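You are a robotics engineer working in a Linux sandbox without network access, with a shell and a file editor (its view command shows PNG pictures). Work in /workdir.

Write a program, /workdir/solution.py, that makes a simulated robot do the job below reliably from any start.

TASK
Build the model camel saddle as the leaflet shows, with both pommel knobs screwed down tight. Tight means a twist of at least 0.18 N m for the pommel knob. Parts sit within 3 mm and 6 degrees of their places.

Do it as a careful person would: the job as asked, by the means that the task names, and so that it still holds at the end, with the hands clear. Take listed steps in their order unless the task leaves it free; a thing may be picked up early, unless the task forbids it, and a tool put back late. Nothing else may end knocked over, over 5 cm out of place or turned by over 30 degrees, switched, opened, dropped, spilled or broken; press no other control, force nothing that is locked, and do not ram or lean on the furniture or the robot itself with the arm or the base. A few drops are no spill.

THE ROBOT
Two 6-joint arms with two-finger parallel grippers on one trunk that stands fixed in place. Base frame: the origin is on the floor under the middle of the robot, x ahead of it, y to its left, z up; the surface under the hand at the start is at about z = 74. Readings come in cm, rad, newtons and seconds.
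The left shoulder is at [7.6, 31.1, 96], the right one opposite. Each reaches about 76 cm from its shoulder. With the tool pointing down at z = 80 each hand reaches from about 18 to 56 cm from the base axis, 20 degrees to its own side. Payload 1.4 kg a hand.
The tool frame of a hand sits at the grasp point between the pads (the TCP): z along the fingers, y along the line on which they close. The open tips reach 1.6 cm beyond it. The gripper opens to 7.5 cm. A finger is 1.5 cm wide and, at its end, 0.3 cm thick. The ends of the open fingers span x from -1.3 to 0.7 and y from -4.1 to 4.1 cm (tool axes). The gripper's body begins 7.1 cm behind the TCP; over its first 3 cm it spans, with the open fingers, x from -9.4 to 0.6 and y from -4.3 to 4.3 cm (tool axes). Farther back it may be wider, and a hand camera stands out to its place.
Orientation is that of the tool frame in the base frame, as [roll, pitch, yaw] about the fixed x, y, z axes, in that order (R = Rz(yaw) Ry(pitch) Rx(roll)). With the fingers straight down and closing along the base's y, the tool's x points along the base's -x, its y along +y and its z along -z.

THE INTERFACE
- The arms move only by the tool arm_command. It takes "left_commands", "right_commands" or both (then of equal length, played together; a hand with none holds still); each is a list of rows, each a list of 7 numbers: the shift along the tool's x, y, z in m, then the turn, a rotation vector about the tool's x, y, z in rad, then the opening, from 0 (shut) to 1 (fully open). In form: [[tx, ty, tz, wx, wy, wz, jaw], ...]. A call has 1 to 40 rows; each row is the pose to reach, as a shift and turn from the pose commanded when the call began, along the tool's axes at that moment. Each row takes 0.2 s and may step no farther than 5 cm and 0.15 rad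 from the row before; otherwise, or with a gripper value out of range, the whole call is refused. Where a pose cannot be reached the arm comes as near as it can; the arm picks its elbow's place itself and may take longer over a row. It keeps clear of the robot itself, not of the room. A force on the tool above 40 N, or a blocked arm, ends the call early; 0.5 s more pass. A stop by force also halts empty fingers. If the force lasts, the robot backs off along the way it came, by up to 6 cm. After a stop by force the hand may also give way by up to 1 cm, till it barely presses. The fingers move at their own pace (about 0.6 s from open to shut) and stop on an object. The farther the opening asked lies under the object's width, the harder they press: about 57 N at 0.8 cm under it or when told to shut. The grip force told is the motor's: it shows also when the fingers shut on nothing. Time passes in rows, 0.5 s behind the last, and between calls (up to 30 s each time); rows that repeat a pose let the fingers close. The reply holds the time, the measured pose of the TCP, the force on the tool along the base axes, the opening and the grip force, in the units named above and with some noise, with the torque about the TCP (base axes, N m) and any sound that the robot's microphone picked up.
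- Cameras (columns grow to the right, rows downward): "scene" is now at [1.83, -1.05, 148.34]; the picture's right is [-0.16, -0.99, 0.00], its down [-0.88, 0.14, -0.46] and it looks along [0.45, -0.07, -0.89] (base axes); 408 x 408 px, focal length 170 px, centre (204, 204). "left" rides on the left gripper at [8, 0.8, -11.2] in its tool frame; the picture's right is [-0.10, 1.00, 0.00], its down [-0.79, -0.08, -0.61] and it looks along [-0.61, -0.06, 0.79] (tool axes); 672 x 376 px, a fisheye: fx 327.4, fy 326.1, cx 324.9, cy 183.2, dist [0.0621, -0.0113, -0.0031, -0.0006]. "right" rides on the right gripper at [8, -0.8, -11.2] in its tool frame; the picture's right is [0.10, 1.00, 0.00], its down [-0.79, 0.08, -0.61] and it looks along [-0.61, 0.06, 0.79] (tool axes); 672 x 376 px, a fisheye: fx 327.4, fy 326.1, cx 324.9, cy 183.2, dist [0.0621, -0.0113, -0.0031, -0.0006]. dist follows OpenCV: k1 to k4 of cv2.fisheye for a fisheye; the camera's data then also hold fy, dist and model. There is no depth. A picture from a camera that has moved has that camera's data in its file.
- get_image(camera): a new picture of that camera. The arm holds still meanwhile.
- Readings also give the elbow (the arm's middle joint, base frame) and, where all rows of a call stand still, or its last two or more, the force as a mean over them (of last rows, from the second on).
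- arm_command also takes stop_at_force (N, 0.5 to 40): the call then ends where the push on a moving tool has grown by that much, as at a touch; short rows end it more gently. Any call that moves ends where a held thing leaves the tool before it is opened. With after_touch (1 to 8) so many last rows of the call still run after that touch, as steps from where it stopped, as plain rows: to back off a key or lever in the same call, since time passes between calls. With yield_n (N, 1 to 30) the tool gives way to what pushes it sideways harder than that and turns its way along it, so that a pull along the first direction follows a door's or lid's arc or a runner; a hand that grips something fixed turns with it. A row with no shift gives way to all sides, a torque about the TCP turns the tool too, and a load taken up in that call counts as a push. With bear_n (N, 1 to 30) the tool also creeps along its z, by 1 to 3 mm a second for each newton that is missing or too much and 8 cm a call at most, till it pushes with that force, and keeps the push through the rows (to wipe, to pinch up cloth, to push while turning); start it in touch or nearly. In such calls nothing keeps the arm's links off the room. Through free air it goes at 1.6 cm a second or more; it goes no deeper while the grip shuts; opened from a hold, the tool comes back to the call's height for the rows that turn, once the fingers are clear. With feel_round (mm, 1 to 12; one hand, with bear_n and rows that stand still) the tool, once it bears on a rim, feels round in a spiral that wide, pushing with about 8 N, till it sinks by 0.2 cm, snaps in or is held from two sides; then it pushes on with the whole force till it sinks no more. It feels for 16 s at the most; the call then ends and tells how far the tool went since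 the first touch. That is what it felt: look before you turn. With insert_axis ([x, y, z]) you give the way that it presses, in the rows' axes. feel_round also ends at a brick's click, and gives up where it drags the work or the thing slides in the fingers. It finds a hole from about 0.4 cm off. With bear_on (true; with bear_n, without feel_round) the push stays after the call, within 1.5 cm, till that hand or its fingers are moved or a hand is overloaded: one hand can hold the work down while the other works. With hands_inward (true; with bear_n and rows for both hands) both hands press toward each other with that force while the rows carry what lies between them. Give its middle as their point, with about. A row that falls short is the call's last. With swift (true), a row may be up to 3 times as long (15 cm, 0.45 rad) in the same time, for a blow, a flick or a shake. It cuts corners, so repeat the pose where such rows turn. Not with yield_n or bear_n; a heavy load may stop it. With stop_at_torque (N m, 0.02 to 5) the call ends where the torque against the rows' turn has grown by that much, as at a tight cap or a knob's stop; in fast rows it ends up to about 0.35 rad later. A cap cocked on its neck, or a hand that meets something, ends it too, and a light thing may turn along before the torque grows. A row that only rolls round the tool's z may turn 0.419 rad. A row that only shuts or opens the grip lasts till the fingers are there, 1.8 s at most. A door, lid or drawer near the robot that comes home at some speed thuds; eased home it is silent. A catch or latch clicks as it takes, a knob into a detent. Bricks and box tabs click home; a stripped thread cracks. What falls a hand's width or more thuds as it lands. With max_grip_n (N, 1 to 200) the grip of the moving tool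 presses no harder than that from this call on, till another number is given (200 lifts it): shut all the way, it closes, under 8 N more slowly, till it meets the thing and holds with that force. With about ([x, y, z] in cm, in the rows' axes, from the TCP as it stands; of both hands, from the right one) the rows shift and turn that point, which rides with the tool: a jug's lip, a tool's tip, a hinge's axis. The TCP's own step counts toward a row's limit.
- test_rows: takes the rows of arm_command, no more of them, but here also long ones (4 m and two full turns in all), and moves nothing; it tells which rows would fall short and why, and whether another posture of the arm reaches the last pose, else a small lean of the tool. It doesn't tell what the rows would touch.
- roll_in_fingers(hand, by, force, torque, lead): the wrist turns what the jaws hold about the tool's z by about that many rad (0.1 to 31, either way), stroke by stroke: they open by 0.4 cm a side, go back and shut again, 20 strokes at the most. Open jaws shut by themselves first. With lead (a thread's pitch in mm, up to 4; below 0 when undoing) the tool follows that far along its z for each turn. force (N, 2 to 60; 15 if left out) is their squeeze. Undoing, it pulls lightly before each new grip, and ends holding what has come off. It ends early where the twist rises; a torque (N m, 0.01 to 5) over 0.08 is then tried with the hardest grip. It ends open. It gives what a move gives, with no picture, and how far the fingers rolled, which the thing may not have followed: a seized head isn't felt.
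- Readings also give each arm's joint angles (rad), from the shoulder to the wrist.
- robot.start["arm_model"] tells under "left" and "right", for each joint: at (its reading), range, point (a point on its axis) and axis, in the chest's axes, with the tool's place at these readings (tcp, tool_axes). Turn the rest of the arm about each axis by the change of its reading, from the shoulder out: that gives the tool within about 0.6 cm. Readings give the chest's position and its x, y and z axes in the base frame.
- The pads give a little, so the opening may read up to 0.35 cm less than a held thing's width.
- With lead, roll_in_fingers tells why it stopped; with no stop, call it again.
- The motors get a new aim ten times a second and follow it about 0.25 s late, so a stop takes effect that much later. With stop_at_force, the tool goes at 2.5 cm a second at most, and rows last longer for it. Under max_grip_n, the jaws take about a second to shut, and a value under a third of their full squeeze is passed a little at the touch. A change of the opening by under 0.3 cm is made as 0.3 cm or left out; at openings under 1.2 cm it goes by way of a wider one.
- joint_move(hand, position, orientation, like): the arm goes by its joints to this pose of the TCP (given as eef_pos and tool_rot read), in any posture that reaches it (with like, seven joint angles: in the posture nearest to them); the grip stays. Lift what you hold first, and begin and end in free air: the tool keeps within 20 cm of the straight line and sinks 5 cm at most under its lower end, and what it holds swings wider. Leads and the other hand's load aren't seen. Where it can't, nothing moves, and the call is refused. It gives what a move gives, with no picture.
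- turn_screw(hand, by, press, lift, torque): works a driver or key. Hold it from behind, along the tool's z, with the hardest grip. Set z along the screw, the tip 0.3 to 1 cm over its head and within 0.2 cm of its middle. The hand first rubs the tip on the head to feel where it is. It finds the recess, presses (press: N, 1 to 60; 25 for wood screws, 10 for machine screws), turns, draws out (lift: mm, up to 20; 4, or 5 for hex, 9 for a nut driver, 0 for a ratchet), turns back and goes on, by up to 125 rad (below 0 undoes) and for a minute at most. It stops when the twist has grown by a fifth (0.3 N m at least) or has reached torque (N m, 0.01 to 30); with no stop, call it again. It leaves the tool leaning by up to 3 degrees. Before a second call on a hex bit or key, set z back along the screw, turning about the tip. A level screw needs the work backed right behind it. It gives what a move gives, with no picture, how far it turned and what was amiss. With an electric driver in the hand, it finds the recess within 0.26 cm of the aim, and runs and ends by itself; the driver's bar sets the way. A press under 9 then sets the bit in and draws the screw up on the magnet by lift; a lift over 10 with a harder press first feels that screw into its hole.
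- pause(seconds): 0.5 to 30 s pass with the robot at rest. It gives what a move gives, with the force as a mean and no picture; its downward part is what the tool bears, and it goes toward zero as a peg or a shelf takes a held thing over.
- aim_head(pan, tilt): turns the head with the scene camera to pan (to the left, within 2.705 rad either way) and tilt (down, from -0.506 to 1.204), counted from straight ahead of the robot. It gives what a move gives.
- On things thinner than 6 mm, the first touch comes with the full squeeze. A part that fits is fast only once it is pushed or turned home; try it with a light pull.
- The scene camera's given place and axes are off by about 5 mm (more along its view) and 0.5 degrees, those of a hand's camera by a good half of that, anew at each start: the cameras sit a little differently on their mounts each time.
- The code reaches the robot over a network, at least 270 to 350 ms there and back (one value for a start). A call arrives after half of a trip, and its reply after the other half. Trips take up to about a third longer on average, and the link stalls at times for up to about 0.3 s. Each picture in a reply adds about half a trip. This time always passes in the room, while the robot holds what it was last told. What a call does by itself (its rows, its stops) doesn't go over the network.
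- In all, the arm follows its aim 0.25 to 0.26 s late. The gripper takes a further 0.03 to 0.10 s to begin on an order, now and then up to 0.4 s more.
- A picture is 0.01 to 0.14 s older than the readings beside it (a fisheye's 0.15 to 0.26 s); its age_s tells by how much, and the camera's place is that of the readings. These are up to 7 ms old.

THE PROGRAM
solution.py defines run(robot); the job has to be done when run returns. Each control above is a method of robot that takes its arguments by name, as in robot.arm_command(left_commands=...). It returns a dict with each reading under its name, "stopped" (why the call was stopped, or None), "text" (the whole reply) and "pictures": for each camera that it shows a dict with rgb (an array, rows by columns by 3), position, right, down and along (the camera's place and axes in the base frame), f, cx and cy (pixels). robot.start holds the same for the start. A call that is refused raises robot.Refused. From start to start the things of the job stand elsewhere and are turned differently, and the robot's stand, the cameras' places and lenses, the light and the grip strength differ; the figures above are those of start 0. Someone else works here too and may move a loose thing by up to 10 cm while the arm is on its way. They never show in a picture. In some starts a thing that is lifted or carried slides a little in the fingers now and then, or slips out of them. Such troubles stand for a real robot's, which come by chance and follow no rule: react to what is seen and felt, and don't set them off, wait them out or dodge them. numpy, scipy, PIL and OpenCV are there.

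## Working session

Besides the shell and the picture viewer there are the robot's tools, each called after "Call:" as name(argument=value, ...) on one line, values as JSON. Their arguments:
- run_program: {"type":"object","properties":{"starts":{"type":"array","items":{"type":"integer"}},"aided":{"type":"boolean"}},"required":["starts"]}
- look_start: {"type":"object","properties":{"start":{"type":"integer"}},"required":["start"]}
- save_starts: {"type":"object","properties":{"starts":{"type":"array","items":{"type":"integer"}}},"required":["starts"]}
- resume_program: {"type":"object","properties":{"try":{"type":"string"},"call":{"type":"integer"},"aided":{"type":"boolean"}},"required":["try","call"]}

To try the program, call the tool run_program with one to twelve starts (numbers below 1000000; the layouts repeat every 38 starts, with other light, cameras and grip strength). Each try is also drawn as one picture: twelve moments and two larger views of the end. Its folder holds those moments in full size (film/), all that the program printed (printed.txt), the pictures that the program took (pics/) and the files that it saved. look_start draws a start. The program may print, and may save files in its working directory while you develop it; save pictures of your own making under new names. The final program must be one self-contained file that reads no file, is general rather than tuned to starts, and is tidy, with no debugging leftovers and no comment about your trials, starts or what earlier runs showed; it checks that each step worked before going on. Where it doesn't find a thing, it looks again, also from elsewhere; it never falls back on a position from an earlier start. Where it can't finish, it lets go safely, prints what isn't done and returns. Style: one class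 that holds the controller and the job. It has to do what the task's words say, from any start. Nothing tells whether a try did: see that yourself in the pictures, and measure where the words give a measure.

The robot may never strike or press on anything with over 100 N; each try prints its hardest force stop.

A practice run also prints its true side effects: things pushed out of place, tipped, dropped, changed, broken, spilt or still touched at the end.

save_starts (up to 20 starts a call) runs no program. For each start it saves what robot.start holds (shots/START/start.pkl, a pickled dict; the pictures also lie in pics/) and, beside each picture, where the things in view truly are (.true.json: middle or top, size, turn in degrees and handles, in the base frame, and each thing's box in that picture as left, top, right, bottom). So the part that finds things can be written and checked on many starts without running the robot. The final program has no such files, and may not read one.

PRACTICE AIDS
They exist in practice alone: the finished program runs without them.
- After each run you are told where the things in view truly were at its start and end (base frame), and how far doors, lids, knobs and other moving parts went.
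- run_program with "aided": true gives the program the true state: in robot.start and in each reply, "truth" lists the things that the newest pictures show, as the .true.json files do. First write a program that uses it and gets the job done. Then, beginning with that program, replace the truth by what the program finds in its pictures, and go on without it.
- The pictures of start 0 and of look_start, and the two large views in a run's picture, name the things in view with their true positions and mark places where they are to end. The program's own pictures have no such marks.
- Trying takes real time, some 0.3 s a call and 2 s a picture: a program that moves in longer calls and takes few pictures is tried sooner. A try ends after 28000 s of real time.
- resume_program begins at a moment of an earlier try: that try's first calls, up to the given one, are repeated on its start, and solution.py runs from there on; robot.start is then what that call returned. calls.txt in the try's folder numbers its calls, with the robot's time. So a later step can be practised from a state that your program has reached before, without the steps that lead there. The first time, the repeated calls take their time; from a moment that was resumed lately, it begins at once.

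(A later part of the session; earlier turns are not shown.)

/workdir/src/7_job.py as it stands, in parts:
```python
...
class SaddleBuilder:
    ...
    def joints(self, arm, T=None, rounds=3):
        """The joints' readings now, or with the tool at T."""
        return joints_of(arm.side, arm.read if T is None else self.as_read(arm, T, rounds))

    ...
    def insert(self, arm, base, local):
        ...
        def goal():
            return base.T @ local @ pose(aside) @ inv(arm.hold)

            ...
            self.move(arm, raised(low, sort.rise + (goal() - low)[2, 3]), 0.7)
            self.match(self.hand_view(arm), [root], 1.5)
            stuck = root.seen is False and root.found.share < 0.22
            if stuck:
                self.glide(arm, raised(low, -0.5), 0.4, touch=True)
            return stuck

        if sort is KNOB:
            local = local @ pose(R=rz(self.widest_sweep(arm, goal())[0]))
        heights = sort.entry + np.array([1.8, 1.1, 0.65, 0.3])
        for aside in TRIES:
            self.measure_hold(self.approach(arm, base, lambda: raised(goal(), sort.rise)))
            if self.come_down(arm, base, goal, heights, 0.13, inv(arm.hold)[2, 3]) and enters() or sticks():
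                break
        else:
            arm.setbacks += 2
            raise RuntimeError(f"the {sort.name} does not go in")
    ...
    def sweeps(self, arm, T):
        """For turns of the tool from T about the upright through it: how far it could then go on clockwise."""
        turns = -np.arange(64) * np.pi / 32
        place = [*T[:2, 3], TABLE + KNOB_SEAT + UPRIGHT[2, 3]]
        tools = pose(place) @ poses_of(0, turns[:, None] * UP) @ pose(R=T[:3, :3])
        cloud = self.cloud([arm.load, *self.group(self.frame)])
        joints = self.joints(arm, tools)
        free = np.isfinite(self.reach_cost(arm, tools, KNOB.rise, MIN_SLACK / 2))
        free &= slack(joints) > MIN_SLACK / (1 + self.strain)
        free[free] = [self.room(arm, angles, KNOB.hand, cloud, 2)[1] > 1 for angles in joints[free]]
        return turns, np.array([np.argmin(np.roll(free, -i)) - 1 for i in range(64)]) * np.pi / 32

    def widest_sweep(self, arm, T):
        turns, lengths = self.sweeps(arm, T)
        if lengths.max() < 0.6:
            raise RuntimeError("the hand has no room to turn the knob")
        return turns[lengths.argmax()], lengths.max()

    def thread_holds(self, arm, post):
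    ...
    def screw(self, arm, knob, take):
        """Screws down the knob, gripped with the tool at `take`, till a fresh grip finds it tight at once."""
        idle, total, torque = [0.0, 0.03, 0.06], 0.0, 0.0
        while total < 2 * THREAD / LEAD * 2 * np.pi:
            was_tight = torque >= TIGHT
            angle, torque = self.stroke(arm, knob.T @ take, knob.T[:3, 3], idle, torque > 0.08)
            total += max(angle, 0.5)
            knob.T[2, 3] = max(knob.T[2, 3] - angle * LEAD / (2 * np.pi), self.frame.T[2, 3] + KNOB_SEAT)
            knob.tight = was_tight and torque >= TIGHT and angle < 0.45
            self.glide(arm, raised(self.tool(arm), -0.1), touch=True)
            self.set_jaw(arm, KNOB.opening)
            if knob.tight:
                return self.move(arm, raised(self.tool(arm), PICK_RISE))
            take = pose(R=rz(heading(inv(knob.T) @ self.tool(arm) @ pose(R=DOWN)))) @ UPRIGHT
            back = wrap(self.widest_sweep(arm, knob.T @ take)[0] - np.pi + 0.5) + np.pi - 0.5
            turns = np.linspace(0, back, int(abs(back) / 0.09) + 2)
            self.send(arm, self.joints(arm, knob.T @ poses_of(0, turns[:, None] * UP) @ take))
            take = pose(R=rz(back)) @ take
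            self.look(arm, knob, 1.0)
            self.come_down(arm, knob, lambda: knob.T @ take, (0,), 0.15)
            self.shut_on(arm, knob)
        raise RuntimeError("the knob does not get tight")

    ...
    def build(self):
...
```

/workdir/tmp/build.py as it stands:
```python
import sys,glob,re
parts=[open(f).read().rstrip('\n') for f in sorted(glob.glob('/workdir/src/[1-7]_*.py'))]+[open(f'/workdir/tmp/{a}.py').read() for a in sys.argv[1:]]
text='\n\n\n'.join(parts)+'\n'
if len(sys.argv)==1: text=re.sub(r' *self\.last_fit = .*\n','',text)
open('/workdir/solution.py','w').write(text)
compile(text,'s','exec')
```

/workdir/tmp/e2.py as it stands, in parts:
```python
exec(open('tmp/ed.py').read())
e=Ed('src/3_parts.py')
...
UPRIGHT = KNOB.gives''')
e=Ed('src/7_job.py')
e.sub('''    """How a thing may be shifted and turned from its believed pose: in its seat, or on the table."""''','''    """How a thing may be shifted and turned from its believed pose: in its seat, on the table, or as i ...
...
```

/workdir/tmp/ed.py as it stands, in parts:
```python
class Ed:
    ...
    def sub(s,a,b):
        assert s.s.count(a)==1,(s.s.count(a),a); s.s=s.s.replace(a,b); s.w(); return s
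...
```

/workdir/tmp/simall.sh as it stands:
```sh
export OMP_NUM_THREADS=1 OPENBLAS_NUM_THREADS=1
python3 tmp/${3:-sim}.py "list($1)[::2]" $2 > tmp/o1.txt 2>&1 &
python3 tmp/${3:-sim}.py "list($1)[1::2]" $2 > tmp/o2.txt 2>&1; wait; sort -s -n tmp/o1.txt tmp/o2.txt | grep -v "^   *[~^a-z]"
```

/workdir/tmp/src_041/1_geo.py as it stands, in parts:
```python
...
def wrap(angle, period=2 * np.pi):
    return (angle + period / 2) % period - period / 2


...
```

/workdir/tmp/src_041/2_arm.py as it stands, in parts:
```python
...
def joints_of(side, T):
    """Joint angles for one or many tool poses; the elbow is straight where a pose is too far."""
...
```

View /workdir/runs/042_start682/film.png

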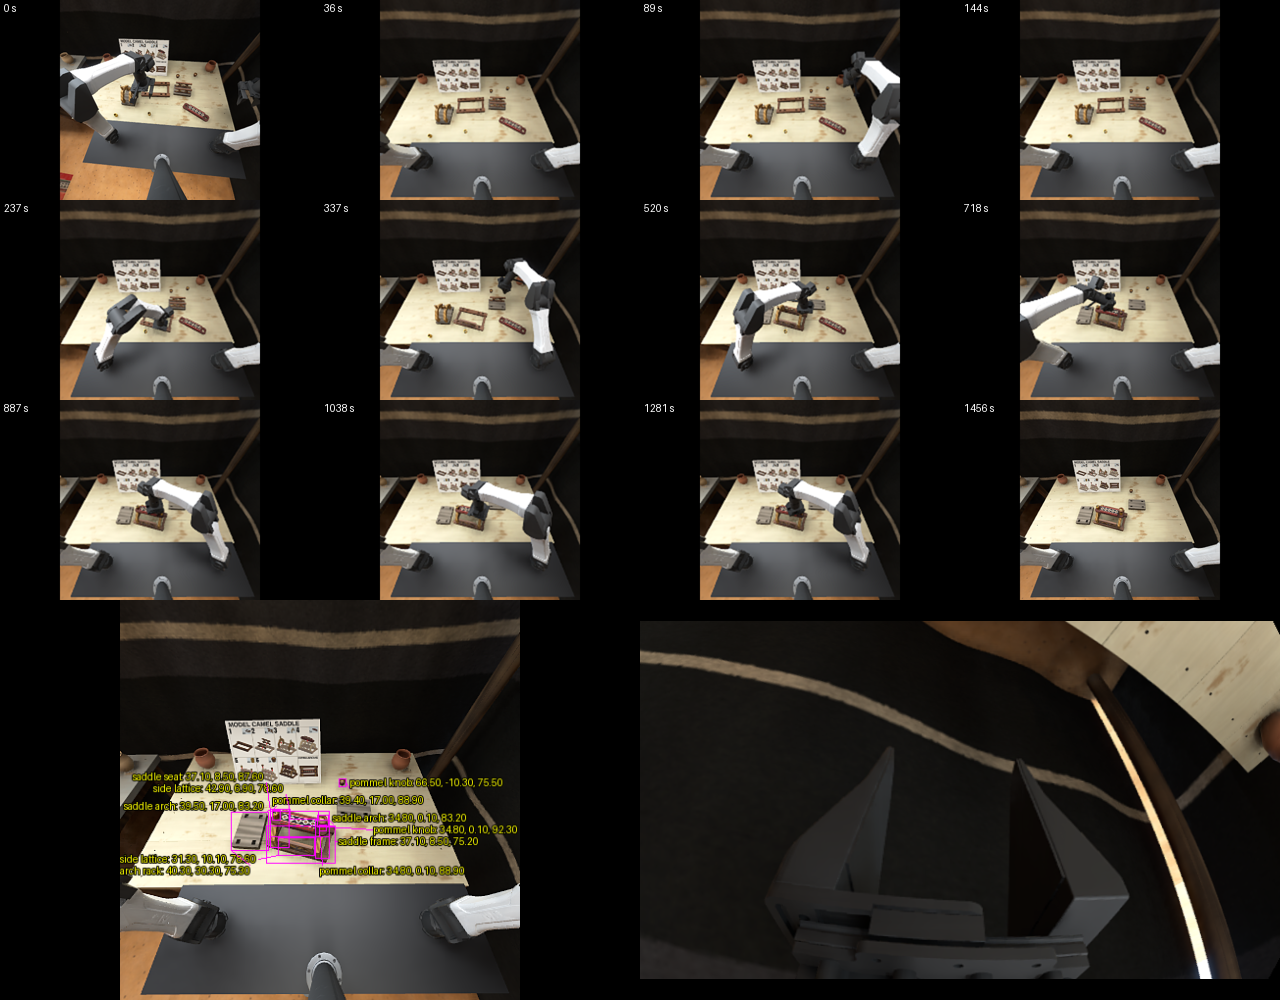

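```bash
cd /workdir && grep -n pause runs/042_start682/calls.txt | cut -d: -f2 | tr '\n' ';'; echo; sed -n '455,520p' runs/042_start682/calls.txt | awk '{printf "%s %s %s; ", $1,$2,substr($4,1,3)}'; cat > solution.py <<'EOF'
def run(robot):
    print(robot.start["text"][:900])
    print(robot.start["right_joint angles"], robot.start["left_joint angles"])
EOF
```

```text
113 297.0 s pause;450 896.4 s pause;483 958.6 s pause;516 1020.6 s pause;537 1054.9 s pause;538 1056.3 s pause;539 1057.6 s pause;554 1089.3 s pause;591 1156.6 s pause;618 1204.1 s pause;637 1235.8 s pause;638 1237.2 s pause;639 1238.5 s pause;644 1250.3 s pause;677 1312.4 s pause;700 1354.7 s pause;723 1396.7 s pause;746 1438.7 s pause;
455 905.3 get; 456 907.7 arm; 457 908.1 get; 458 910.6 arm; 459 910.9 get; 460 913.5 arm; 461 913.9 get; 462 916.3 arm; 463 916.6 get; 464 918.9 arm; 465 919.2 get; 466 921.4 arm; 467 924.1 arm; 468 926.8 arm; 469 929.5 arm; 470 931.4 arm; 471 932.8 arm; 472 936.3 arm; 473 936.8 get; 474 939.0 arm; 475 939.4 get; 476 941.4 arm; 477 944.1 arm; 478 946.8 arm; 479 949.5 arm; 480 951.4 arm; 481 952.9 arm; 482 956.8 arm; 483 958.6 pau; 484 961.1 arm; 485 963.6 arm; 486 965.1 arm; 487 967.2 arm; 488 967.6 get; 489 970.1 arm; 490 970.4 get; 491 972.9 arm; 492 973.2 get; 493 975.9 arm; 494 976.2 get; 495 978.6 arm; 496 979.0 get; 497 981.2 arm; 498 981.5 get; 499 983.5 arm; 500 986.2 arm; 501 988.9 arm; 502 991.6 arm; 503 993.5 arm; 504 994.9 arm; 505 998.4 arm; 506 998.8 get; 507 1001.0 arm; 508 1001.4 get; 509 1003.4 arm; 510 1006.1 arm; 511 1008.8 arm; 512 1011.5 arm; 513 1013.4 arm; 514 1014.9 arm; 515 1018.8 arm; 516 1020.6 pau; 517 1023.1 arm; 518 1025.6 arm; 519 1027.1 arm; 520 1029.2 arm; 
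```

Call:
resume_program(try="042_start682", call=482)

```text
start 682: the program ran to its end; ended at 957 s after 0 calls; force stops 0; side effects: none; picture: runs/043_start682/film.png
truly, at the start (base frame, cm): saddle frame middle [50.3, 9.3, 75.2], turned -87.0 degrees; saddle arch middle [40.5, 33.5, 83.3], turned -94.0 degrees; side lattice middle [47.5, -14.2, 78.7], turned -94.0 degrees; pommel collar middle [23.0, 38.2, 75.5], turned 8.0 degrees; saddle arch middle [40.1, 27.1, 83.3], turned -94.0 degrees; side lattice middle [53.5, -14.6, 78.7], turned -94.0 degrees; pommel collar middle [26.2, 12.0, 75.5], turned -45.0 degrees; saddle seat middle [31.2, -24.7, 75.3], turned 59.0 degrees; pommel knob middle [66.5, -10.3, 75.5], turned -159.0 degrees; pommel knob middle [69.7, -27.3, 75.5], turned -40.0 degrees; arch rack middle [40.3, 30.3, 75.3], turned -94.0 degrees; lattice rack middle [50.5, -14.4, 75.3], turned -94.0 degrees
truly, at the end (base frame, cm): saddle frame middle [37.1, 8.5, 75.2], turned -105.0 degrees; saddle arch middle [39.5, 17.0, 83.2], turned 75.0 degrees; side lattice middle [31.3, 10.1, 78.6], turned -105.0 degrees; pommel collar middle [39.4, 17.0, 88.9], turned -164.0 degrees; saddle arch middle [34.8, 0.0, 83.2], turned -105.0 degrees; side lattice middle [42.9, 6.9, 78.6], turned -105.0 degrees; pommel collar middle [34.8, 0.0, 88.9], turned -34.0 degrees; saddle seat middle [37.1, 8.5, 87.6], turned 75.0 degrees; pommel knob middle [34.8, 0.0, 92.5], turned -35.0 degrees; lattice rack middle [50.5, -14.4, 75.3], turned -94.0 degrees; arch rack middle [40.3, 30.3, 75.3], turned -94.0 degrees
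time_s: 956.8
left_eef_pos: [16.35, 56.45, 100.86]
left_tool_rot: [-3.138, 0.241, -1.941]
left_contact_force: [-0.2, -1.5, -0.2]
left_torque: [0.0, 0.02, 0.02]
left_width: 4.71
left_grip_force: 0.1
left_joint angles: [-1.199, -0.005, 0.0, 1.702, 1.204, 1.569, 0.002]
left_elbow: [6.7, 31.81, 122.39]
right_eef_pos: [34.81, 0.39, 93.53]
right_tool_rot: [-3.131, 0.005, -0.192]
right_contact_force: [3.4, 3.6, 1.5]
right_torque: [-0.03, 0.0, -0.06]
right_width: 5.72
right_grip_force: 0.0
right_joint angles: [0.901, 0.487, 0.0, 1.393, 1.255, 1.56, -2.049]
right_elbow: [14.89, -18.7, 119.31]
right hand out of reach, approached as far as the arm can: row 15 (row 15: joint 6 at its end (1 is at the shoulder); short by 0.1 cm and 0.07 rad)
right joints allow a turn about the tool's z of: [4.189, 0.0]
chest position: [0.01, -0.01, 96.0]
chest axes: [[1.0, 0.0, 0.0], [0.0, 1.0, 0.0], [0.0, 0.0, 1.0]]
[0.901, 0.487, 0.0, 1.393, 1.255, 1.56, -2.049] [-1.199, -0.005, 0.0, 1.702, 1.204, 1.569, 0.002]
```

```bash
cd /workdir && cat > solution.py <<'EOF'
def run(robot):
    print(robot.start["text"][300:1100])
    print(robot.arm_command(right_commands=[[0,0,0,0,0,0,robot.start["right_width"]/7.5]]*3)["text"][300:900])
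EOF
sed -n '415,452p' runs/042_start682/calls.txt | awk '{printf "%s %s %s; ", $1,$2,substr($4,1,3)}'; echo; grep -n pause runs/042_start680/calls.txt | cut -d: -f2 | awk '{printf "%s ", $1}'
```

```text
415 826.2 arm; 416 826.6 get; 417 828.5 arm; 418 831.2 arm; 419 831.6 get; 420 836.9 arm; 421 841.4 arm; 422 841.7 get; 423 844.1 arm; 424 844.5 get; 425 846.9 arm; 426 847.2 get; 427 849.7 arm; 428 850.0 get; 429 852.2 arm; 430 852.6 get; 431 854.8 arm; 432 855.2 get; 433 858.8 arm; 434 861.5 arm; 435 864.2 arm; 436 866.8 arm; 437 868.7 arm; 438 870.4 arm; 439 873.8 arm; 440 874.2 get; 441 876.5 arm; 442 876.8 get; 443 879.0 arm; 444 881.7 arm; 445 884.4 arm; 446 887.1 arm; 447 889.1 arm; 448 890.6 arm; 449 894.5 arm; 450 896.4 pau; 451 898.8 arm; 452 901.3 arm; 
279 402 634 635 636 638 639 640 651 652 653 655 656 657 659 660 661 854 855 856 905 906 907 909 910 911 922 923 924 926 927 928 930 931 932 934 935 936 945 946 947 
```

Call:
resume_program(try="042_start682", call=449)

```text
start 682: the program ran to its end; ended at 896 s after 1 calls; force stops 0; side effects: none; picture: runs/044_start682/film.png
truly, at the start (base frame, cm): saddle frame middle [50.3, 9.3, 75.2], turned -87.0 degrees; saddle arch middle [40.5, 33.5, 83.3], turned -94.0 degrees; side lattice middle [47.5, -14.2, 78.7], turned -94.0 degrees; pommel collar middle [23.0, 38.2, 75.5], turned 8.0 degrees; saddle arch middle [40.1, 27.1, 83.3], turned -94.0 degrees; side lattice middle [53.5, -14.6, 78.7], turned -94.0 degrees; pommel collar middle [26.2, 12.0, 75.5], turned -45.0 degrees; saddle seat middle [31.2, -24.7, 75.3], turned 59.0 degrees; pommel knob middle [66.5, -10.3, 75.5], turned -159.0 degrees; pommel knob middle [69.7, -27.3, 75.5], turned -40.0 degrees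; arch rack middle [40.3, 30.3, 75.3], turned -94.0 degrees; lattice rack middle [50.5, -14.4, 75.3], turned -94.0 degrees
truly, at the end (base frame, cm): saddle frame middle [37.1, 8.5, 75.2], turned -105.0 degrees; saddle arch middle [39.5, 17.0, 83.2], turned 75.0 degrees; side lattice middle [31.3, 10.1, 78.6], turned -105.0 degrees; pommel collar middle [39.4, 17.0, 88.9], turned -164.0 degrees; saddle arch middle [34.7, 0.0, 83.2], turned -106.0 degrees; side lattice middle [42.9, 6.9, 78.6], turned -105.0 degrees; pommel collar middle [34.8, 0.0, 88.9], turned -35.0 degrees; saddle seat middle [37.1, 8.5, 87.6], turned 75.0 degrees; pommel knob middle [34.7, 0.0, 92.5], turned 75.0 degrees; lattice rack middle [50.5, -14.4, 75.3], turned -94.0 degrees; arch rack middle [40.3, 30.3, 75.3], turned -94.0 degrees

right_eef_pos: [34.79, 0.52, 93.51]
right_tool_rot: [-3.136, 0.003, -0.19]
right_contact_force: [1.0, 0.5, 0.8]
right_torque: [0.02, 0.0, -0.03]
right_width: 5.7
right_grip_force: 0.0
right_joint angles: [0.906, 0.494, 0.0, 1.382, 1.262, 1.566, -2.046]
right_elbow: [14.99, -18.6, 119.21]
right hand out of reach, approached as far as the arm can: row 15 (row 15: joint 6 at its end (1 is at the shoulder); short by 0.2 cm and 0.07 rad)
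right joints allow a turn about the tool's z of: [4.189, 0.0]
chest position: [0.01, -0.01, 96.0]
chest axes: [[1.0, 0.0, 0.0], [0.0, 1.0, 0.0], [0.0, 0.0, 1.0]]
head pan, tilt: [0.0, 0.949]
0.002]
left_elbow: [6.7, 31.8, 122.4]
right_eef_pos: [34.79, 0.52, 93.51]
right_tool_rot: [-3.136, 0.003, -0.19]
right_contact_force: [0.9, 1.0, 0.1]
right_mean force: [1.01, 1.09, 0.4]
right_torque: [0.01, 0.06, -0.01]
right_width: 5.7
right_grip_force: 0.1
right_joint angles: [0.906, 0.494, 0.0, 1.382, 1.262, 1.566, -2.046]
right_elbow: [14.99, -18.6, 119.21]
right joints allow a turn about the tool's z of: [4.189, 0.0]
chest position: [0.01, -0.01, 96.0]
chest axes: [[1.0, 0.0, 0.0], [0.0, 1.0, 0.0], [0.0, 0.0, 1.0]]
head pan, tilt: [0.0, 0.949]
```

```bash
cd /workdir && cat > tmp/stopper.py <<'EOF'
class Stop(Dev):
    count = 0
    def send(s, arm, path, *a, **o):
        aim, start = arm.aim, s.joints(arm)
        try: return super().send(arm, path, *a, **o)
        except RuntimeError as x:
            if 'out of reach' in str(x):
                s.p('REACH', len(path), 'start', start, 'aim', joints_of(arm.side, aim), '\n', np.array(path)[-3:], [l for l in s.robot.last['text'].split('\n') if 'reach' in l])
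                s.count += 1
                if s.count > 1: raise KeyError
            raise
def run(robot): Stop(robot).build()
EOF
python3 tmp/build.py devjob stopper
```

```text
(no output)
```

Call:
run_program(starts=[682,680], aided=true)

```text
start 682: the program ran to its end; ended at 2005 s after 961 calls; force stops 0; side effects: none; picture: runs/045_start682/film.png
truly, at the start (base frame, cm): saddle frame middle [50.3, 9.3, 75.2], turned -87.0 degrees; saddle arch middle [40.5, 33.5, 83.3], turned -94.0 degrees; side lattice middle [47.5, -14.2, 78.7], turned -94.0 degrees; pommel collar middle [23.0, 38.2, 75.5], turned 8.0 degrees; saddle arch middle [40.1, 27.1, 83.3], turned -94.0 degrees; side lattice middle [53.5, -14.6, 78.7], turned -94.0 degrees; pommel collar middle [26.2, 12.0, 75.5], turned -45.0 degrees; saddle seat middle [31.2, -24.7, 75.3], turned 59.0 degrees; pommel knob middle [66.5, -10.3, 75.5], turned -159.0 degrees; pommel knob middle [69.7, -27.3, 75.5], turned -40.0 degrees; arch rack middle [40.3, 30.3, 75.3], turned -94.0 degrees; lattice rack middle [50.5, -14.4, 75.3], turned -94.0 degrees
truly, at the end (base frame, cm): saddle frame middle [36.6, 3.2, 75.2], turned -105.0 degrees; saddle arch middle [34.3, -5.3, 83.2], turned 74.0 degrees; side lattice middle [30.8, 4.8, 78.6], turned -105.0 degrees; pommel collar middle [39.0, 11.7, 88.9], turned 15.0 degrees; saddle arch middle [38.9, 11.7, 83.2], turned -106.0 degrees; side lattice middle [42.4, 1.6, 78.6], turned -106.0 degrees; pommel collar middle [34.2, -5.3, 88.9], turned -57.0 degrees; saddle seat middle [36.6, 3.2, 87.5], turned 75.0 degrees; pommel knob middle [38.9, 11.7, 91.9], turned 67.0 degrees; pommel knob middle [34.3, -5.3, 91.9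], turned 58.0 degrees; arch rack middle [40.3, 30.3, 75.3], turned -94.0 degrees
The saddle is built and both knobs are tight.

start 680: the program ran to its end; ended at 1970 s after 970 calls; force stops 0; side effects: none; picture: runs/045_start680/film.png
truly, at the start (base frame, cm): saddle frame middle [45.7, 12.2, 75.2], turned -118.0 degrees; saddle arch middle [40.0, 38.2, 83.3], turned -93.0 degrees; side lattice middle [36.2, -15.3, 78.7], turned -88.0 degrees; pommel collar middle [47.1, 48.4, 75.5], turned -90.0 degrees; saddle arch middle [39.6, 31.8, 83.3], turned -93.0 degrees; side lattice middle [42.2, -15.0, 78.7], turned -88.0 degrees; pommel collar middle [26.0, 7.8, 75.5], turned 158.0 degrees; saddle seat middle [23.3, -16.2, 75.3], turned -102.0 degrees; pommel knob middle [60.7, -21.8, 75.5], turned 101.0 degrees; pommel knob middle [49.7, -27.3, 75.5], turned -93.0 degrees; lattice rack middle [39.2, -15.2, 75.3], turned -88.0 degrees; arch rack middle [39.8, 35.0, 75.3], turned -93.0 degrees
truly, at the end (base frame, cm): saddle frame middle [28.4, 10.9, 75.2], turned -91.0 degrees; saddle arch middle [28.3, 2.2, 83.2], turned 89.0 degrees; side lattice middle [22.4, 10.9, 78.6], turned -91.0 degrees; pommel collar middle [28.4, 19.7, 88.9], turned -155.0 degrees; saddle arch middle [28.4, 19.7, 83.2], turned 89.0 degrees; side lattice middle [34.4, 10.8, 78.6], turned -91.0 degrees; saddle seat middle [28.4, 11.0, 87.5], turned -90.0 degrees; pommel knob middle [28.4, 19.7, 91.9], turned -95.0 degrees; pommel knob middle [28.3, 2.2, 91.9], turned 157.0 degrees; arch rack middle [39.8, 35.0, 75.3], turned -93.0 degrees
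trouble: the arm was stopped: stopped in row 7 (left hand): the held thing left the tool; the commanded pose is now the measured one
trouble: the hand's goal is blocked or out of reach
trouble: the knob is not where it was
The saddle is built and both knobs are tight.
```

```bash
cd /workdir && python3 - <<'EOF'
exec(open('tmp/ed.py').read())
e=Ed('src/7_job.py')
e.sub('''        turns = -np.arange(64) * np.pi / 32
''','''        turns = (0.5 - np.arange(64) * np.pi / 32) % (2 * np.pi) - 0.5
''')
e.sub('''    def widest_sweep(self, arm, T):
        turns, lengths = self.sweeps(arm, T)
''','''    def widest_sweep(self, arm, T, within=np.inf):
        """The turn from T to the start of the longest stroke that ends within the given angle of T."""
        turns, lengths = self.sweeps(arm, T)
        lengths[turns > lengths + within] = 0
''')
e.sub('''        return turns[lengths.argmax()], lengths.max()
''','''        return turns[lengths.argmax()]
''')
e.sub('''            back = wrap(self.widest_sweep(arm, knob.T @ take)[0] - np.pi + 0.5) + np.pi - 0.5
''','''            back = self.widest_sweep(arm, knob.T @ take, 0.5)
''')
e.sub("self.widest_sweep(arm, goal())[0]","self.widest_sweep(arm, goal())")
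e.sub("self.widest_sweep(arm, knob.T @ take)[0]","self.widest_sweep(arm, knob.T @ take)")
EOF
grep -n "widest_sweep" src/7_job.py tmp/sim*.py | cut -c1-220; bash tmp/brief.sh 045_start680 170 | grep -A3 TROUBLE; cat > solution.py <<'EOF'
def run(robot):
    print([l for l in robot.start["text"].split("\n") if "reach" in l or "joint ang" in l or "eef" in l])
EOF
```

```text
src/7_job.py:785:            local = local @ pose(R=rz(self.widest_sweep(arm, goal())))
src/7_job.py:889:    def widest_sweep(self, arm, T, within=np.inf):
src/7_job.py:962:            back = self.widest_sweep(arm, knob.T @ take, 0.5)
src/7_job.py:975:        take = pose(R=rz(self.widest_sweep(arm, knob.T @ take))) @ take
tmp/sim.py:48:        s.out[-1]+=f's{s.widest_sweep(arm,knob.T@take)[1]:.1f}'; knob.tight=True; s.set_jaw(arm,5.7); s.move(arm,raised(s.tool(arm),PICK_RISE))
[81] TROUBLE send:1018 < send:2175 < send:2276 < travel:1510 < set_down:1627 < set_down:2250 < put_away:1751 < deliver:1720
[87] found frame [44.5 11.9] None moved 3.6 err 1.5
[87] PICK l frame [44. 12.] at [-0. -6.] pitch 0 yaw 180 cost 1.2
[118] PICK r side lattice [ 37. -14.] at [-1.5  0. ] pitch 0 yaw 0 cost 0.1
--
[141] TROUBLE travel:1499 < approach:1556 < insert:1673 < insert:2253 < deliver:1725
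[165] PICK r side lattice [ 43. -14.] at [-1.5  0. ] pitch 10 yaw 0 cost 0.3
[206] PICK l arch [40. 39.] at [0. 0.] pitch 0 yaw 0 cost 0.2
[247] PICK l arch [40. 33.] at [0. 0.] pitch 0 yaw 0 cost 0.2
--
[417] TROUBLE look:1204 < approach:1557 < reach_round:1585 < pick:1604 < pick:2216 < fetch:2062
[421] found knob [ 58.4 -25.6] right moved 7.7 err 1.6
[421] PICK r knob [ 58. -26.] at [0. 0.] pitch 0 yaw -90 cost 0.7
[693] PICK r knob [ 62. -21.] at [0. 0.] pitch 30 yaw 0 cost 1.3
```

Call:
resume_program(try="042_start680", call=278)

```text
start 680: the program ran to its end; ended at 529 s after 0 calls; force stops 0; side effects: none; picture: runs/046_start680/film.png
truly, at the start (base frame, cm): saddle frame middle [45.7, 12.2, 75.2], turned -118.0 degrees; saddle arch middle [40.0, 38.2, 83.3], turned -93.0 degrees; side lattice middle [36.2, -15.3, 78.7], turned -88.0 degrees; pommel collar middle [47.1, 48.4, 75.5], turned -90.0 degrees; saddle arch middle [39.6, 31.8, 83.3], turned -93.0 degrees; side lattice middle [42.2, -15.0, 78.7], turned -88.0 degrees; pommel collar middle [26.0, 7.8, 75.5], turned 158.0 degrees; saddle seat middle [23.3, -16.2, 75.3], turned -102.0 degrees; pommel knob middle [60.7, -21.8, 75.5], turned 101.0 degrees; pommel knob middle [49.7, -27.3, 75.5], turned -93.0 degrees; lattice rack middle [39.2, -15.2, 75.3], turned -88.0 degrees; arch rack middle [39.8, 35.0, 75.3], turned -93.0 degrees
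truly, at the end (base frame, cm): saddle frame middle [28.6, 11.1, 75.2], turned 89.0 degrees; saddle arch middle [28.5, 2.3, 83.2], turned 89.0 degrees; side lattice middle [22.7, 11.2, 78.6], turned -91.0 degrees; pommel collar middle [47.1, 48.4, 75.5], turned -90.0 degrees; saddle arch middle [28.8, 19.9, 83.2], turned 89.0 degrees; side lattice middle [34.6, 11.0, 78.6], turned -91.0 degrees; pommel collar middle [35.0, -29.0, 75.5], turned 90.0 degrees; saddle seat middle [23.3, -16.2, 75.3], turned -102.0 degrees; pommel knob middle [60.7, -21.8, 75.5], turned 101.0 degrees; pommel knob middle [49.7, -27.3, 75.5], turned -93.0 degrees; lattice rack middle [39.2, -15.2, 75.3], turned -88.0 degrees
['left_eef_pos: [24.52, -12.93, 79.79]', 'left_joint angles: [1.223, 1.136, 0.0, 0.812, 1.215, 1.602, -0.541]', "left hand out of reach, approached as far as the arm can: row 5 (row 5: the arm would meet the robot's body; short by 0.4 cm and 0.0 rad)", 'right_eef_pos: [16.47, -56.52, 101.29]', 'right_joint angles: [-1.196, -0.005, 0.0, 1.686, 1.215, 1.571, 0.0]']
```

Call:
resume_program(try="042_start680", call=401)

```text
start 680: the program ran to its end; ended at 731 s after 0 calls; force stops 0; side effects: none; picture: runs/047_start680/film.png
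truly, at the start (base frame, cm): saddle frame middle [45.7, 12.2, 75.2], turned -118.0 degrees; saddle arch middle [40.0, 38.2, 83.3], turned -93.0 degrees; side lattice middle [36.2, -15.3, 78.7], turned -88.0 degrees; pommel collar middle [47.1, 48.4, 75.5], turned -90.0 degrees; saddle arch middle [39.6, 31.8, 83.3], turned -93.0 degrees; side lattice middle [42.2, -15.0, 78.7], turned -88.0 degrees; pommel collar middle [26.0, 7.8, 75.5], turned 158.0 degrees; saddle seat middle [23.3, -16.2, 75.3], turned -102.0 degrees; pommel knob middle [60.7, -21.8, 75.5], turned 101.0 degrees; pommel knob middle [49.7, -27.3, 75.5], turned -93.0 degrees; lattice rack middle [39.2, -15.2, 75.3], turned -88.0 degrees; arch rack middle [39.8, 35.0, 75.3], turned -93.0 degrees
truly, at the end (base frame, cm): saddle frame middle [28.6, 11.1, 75.2], turned 89.0 degrees; saddle arch middle [28.5, 2.3, 83.2], turned 89.0 degrees; side lattice middle [22.7, 11.2, 78.6], turned -91.0 degrees; pommel collar middle [28.7, 19.8, 88.9], turned -157.0 degrees; saddle arch middle [28.7, 19.9, 83.2], turned 89.0 degrees; side lattice middle [34.7, 11.0, 78.6], turned -91.0 degrees; pommel collar middle [28.5, 2.4, 88.9], turned -158.0 degrees; saddle seat middle [28.6, 11.1, 87.6], turned -91.0 degrees; pommel knob middle [60.7, -21.8, 75.5], turned 101.0 degrees; pommel knob middle [52.4, -19.5, 75.5], turned -94.0 degrees; lattice rack middle [39.2, -15.2, 75.3], turned -88.0 degrees; clay pot middle [74.0, -42.0, 78.6], turned -90.0 degrees; arch rack middle [39.8, 35.0, 75.3], turned -93.0 degrees
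[]
```

```bash
cd /workdir; sed -i "s/s.widest_sweep(arm,knob.T@take)\[1\]/s.sweeps(arm,knob.T@take)[1].max()/" tmp/sim.py; timeout 400 bash tmp/simall.sh "[36,37,0,1]" 5 sim 2>&1 | cut -c1-260; python3 tmp/build.py devjob
```

```text
 0 ok 21s >Fl0(34,3,90) Lr0 Lr0 Al0 Al15 Sr10 Cl0 Cl15 Kr0s4.1 >Kr30(48,8,68) Kl0s4.1
 1 ok 26s >Fl0(32,3,90) Lr0 Lr10 Al0 Al15 Sr10 Cl0 Cl15 Kr0s4.1 >Kr0(28,-16,113) Kl0s4.1
36 ok 23s >Fl0(39,3,60) Lr0 Lr10 Al0 Al0 Sr10 Cl0 Cl0 >Kr45(28,20,23) Kl0s4.2 >Kr45(52,-28,158) Kr0s4.0
37 ok 23s >Fl0(34,9,90) Lr0 Lr20 Al0 Al0 Sl10 Cl0 Cl0 >Kr0(32,-12,113) Kl0s4.1 >Kr58(48,16,135)c4.4 Kl0s4.2
```

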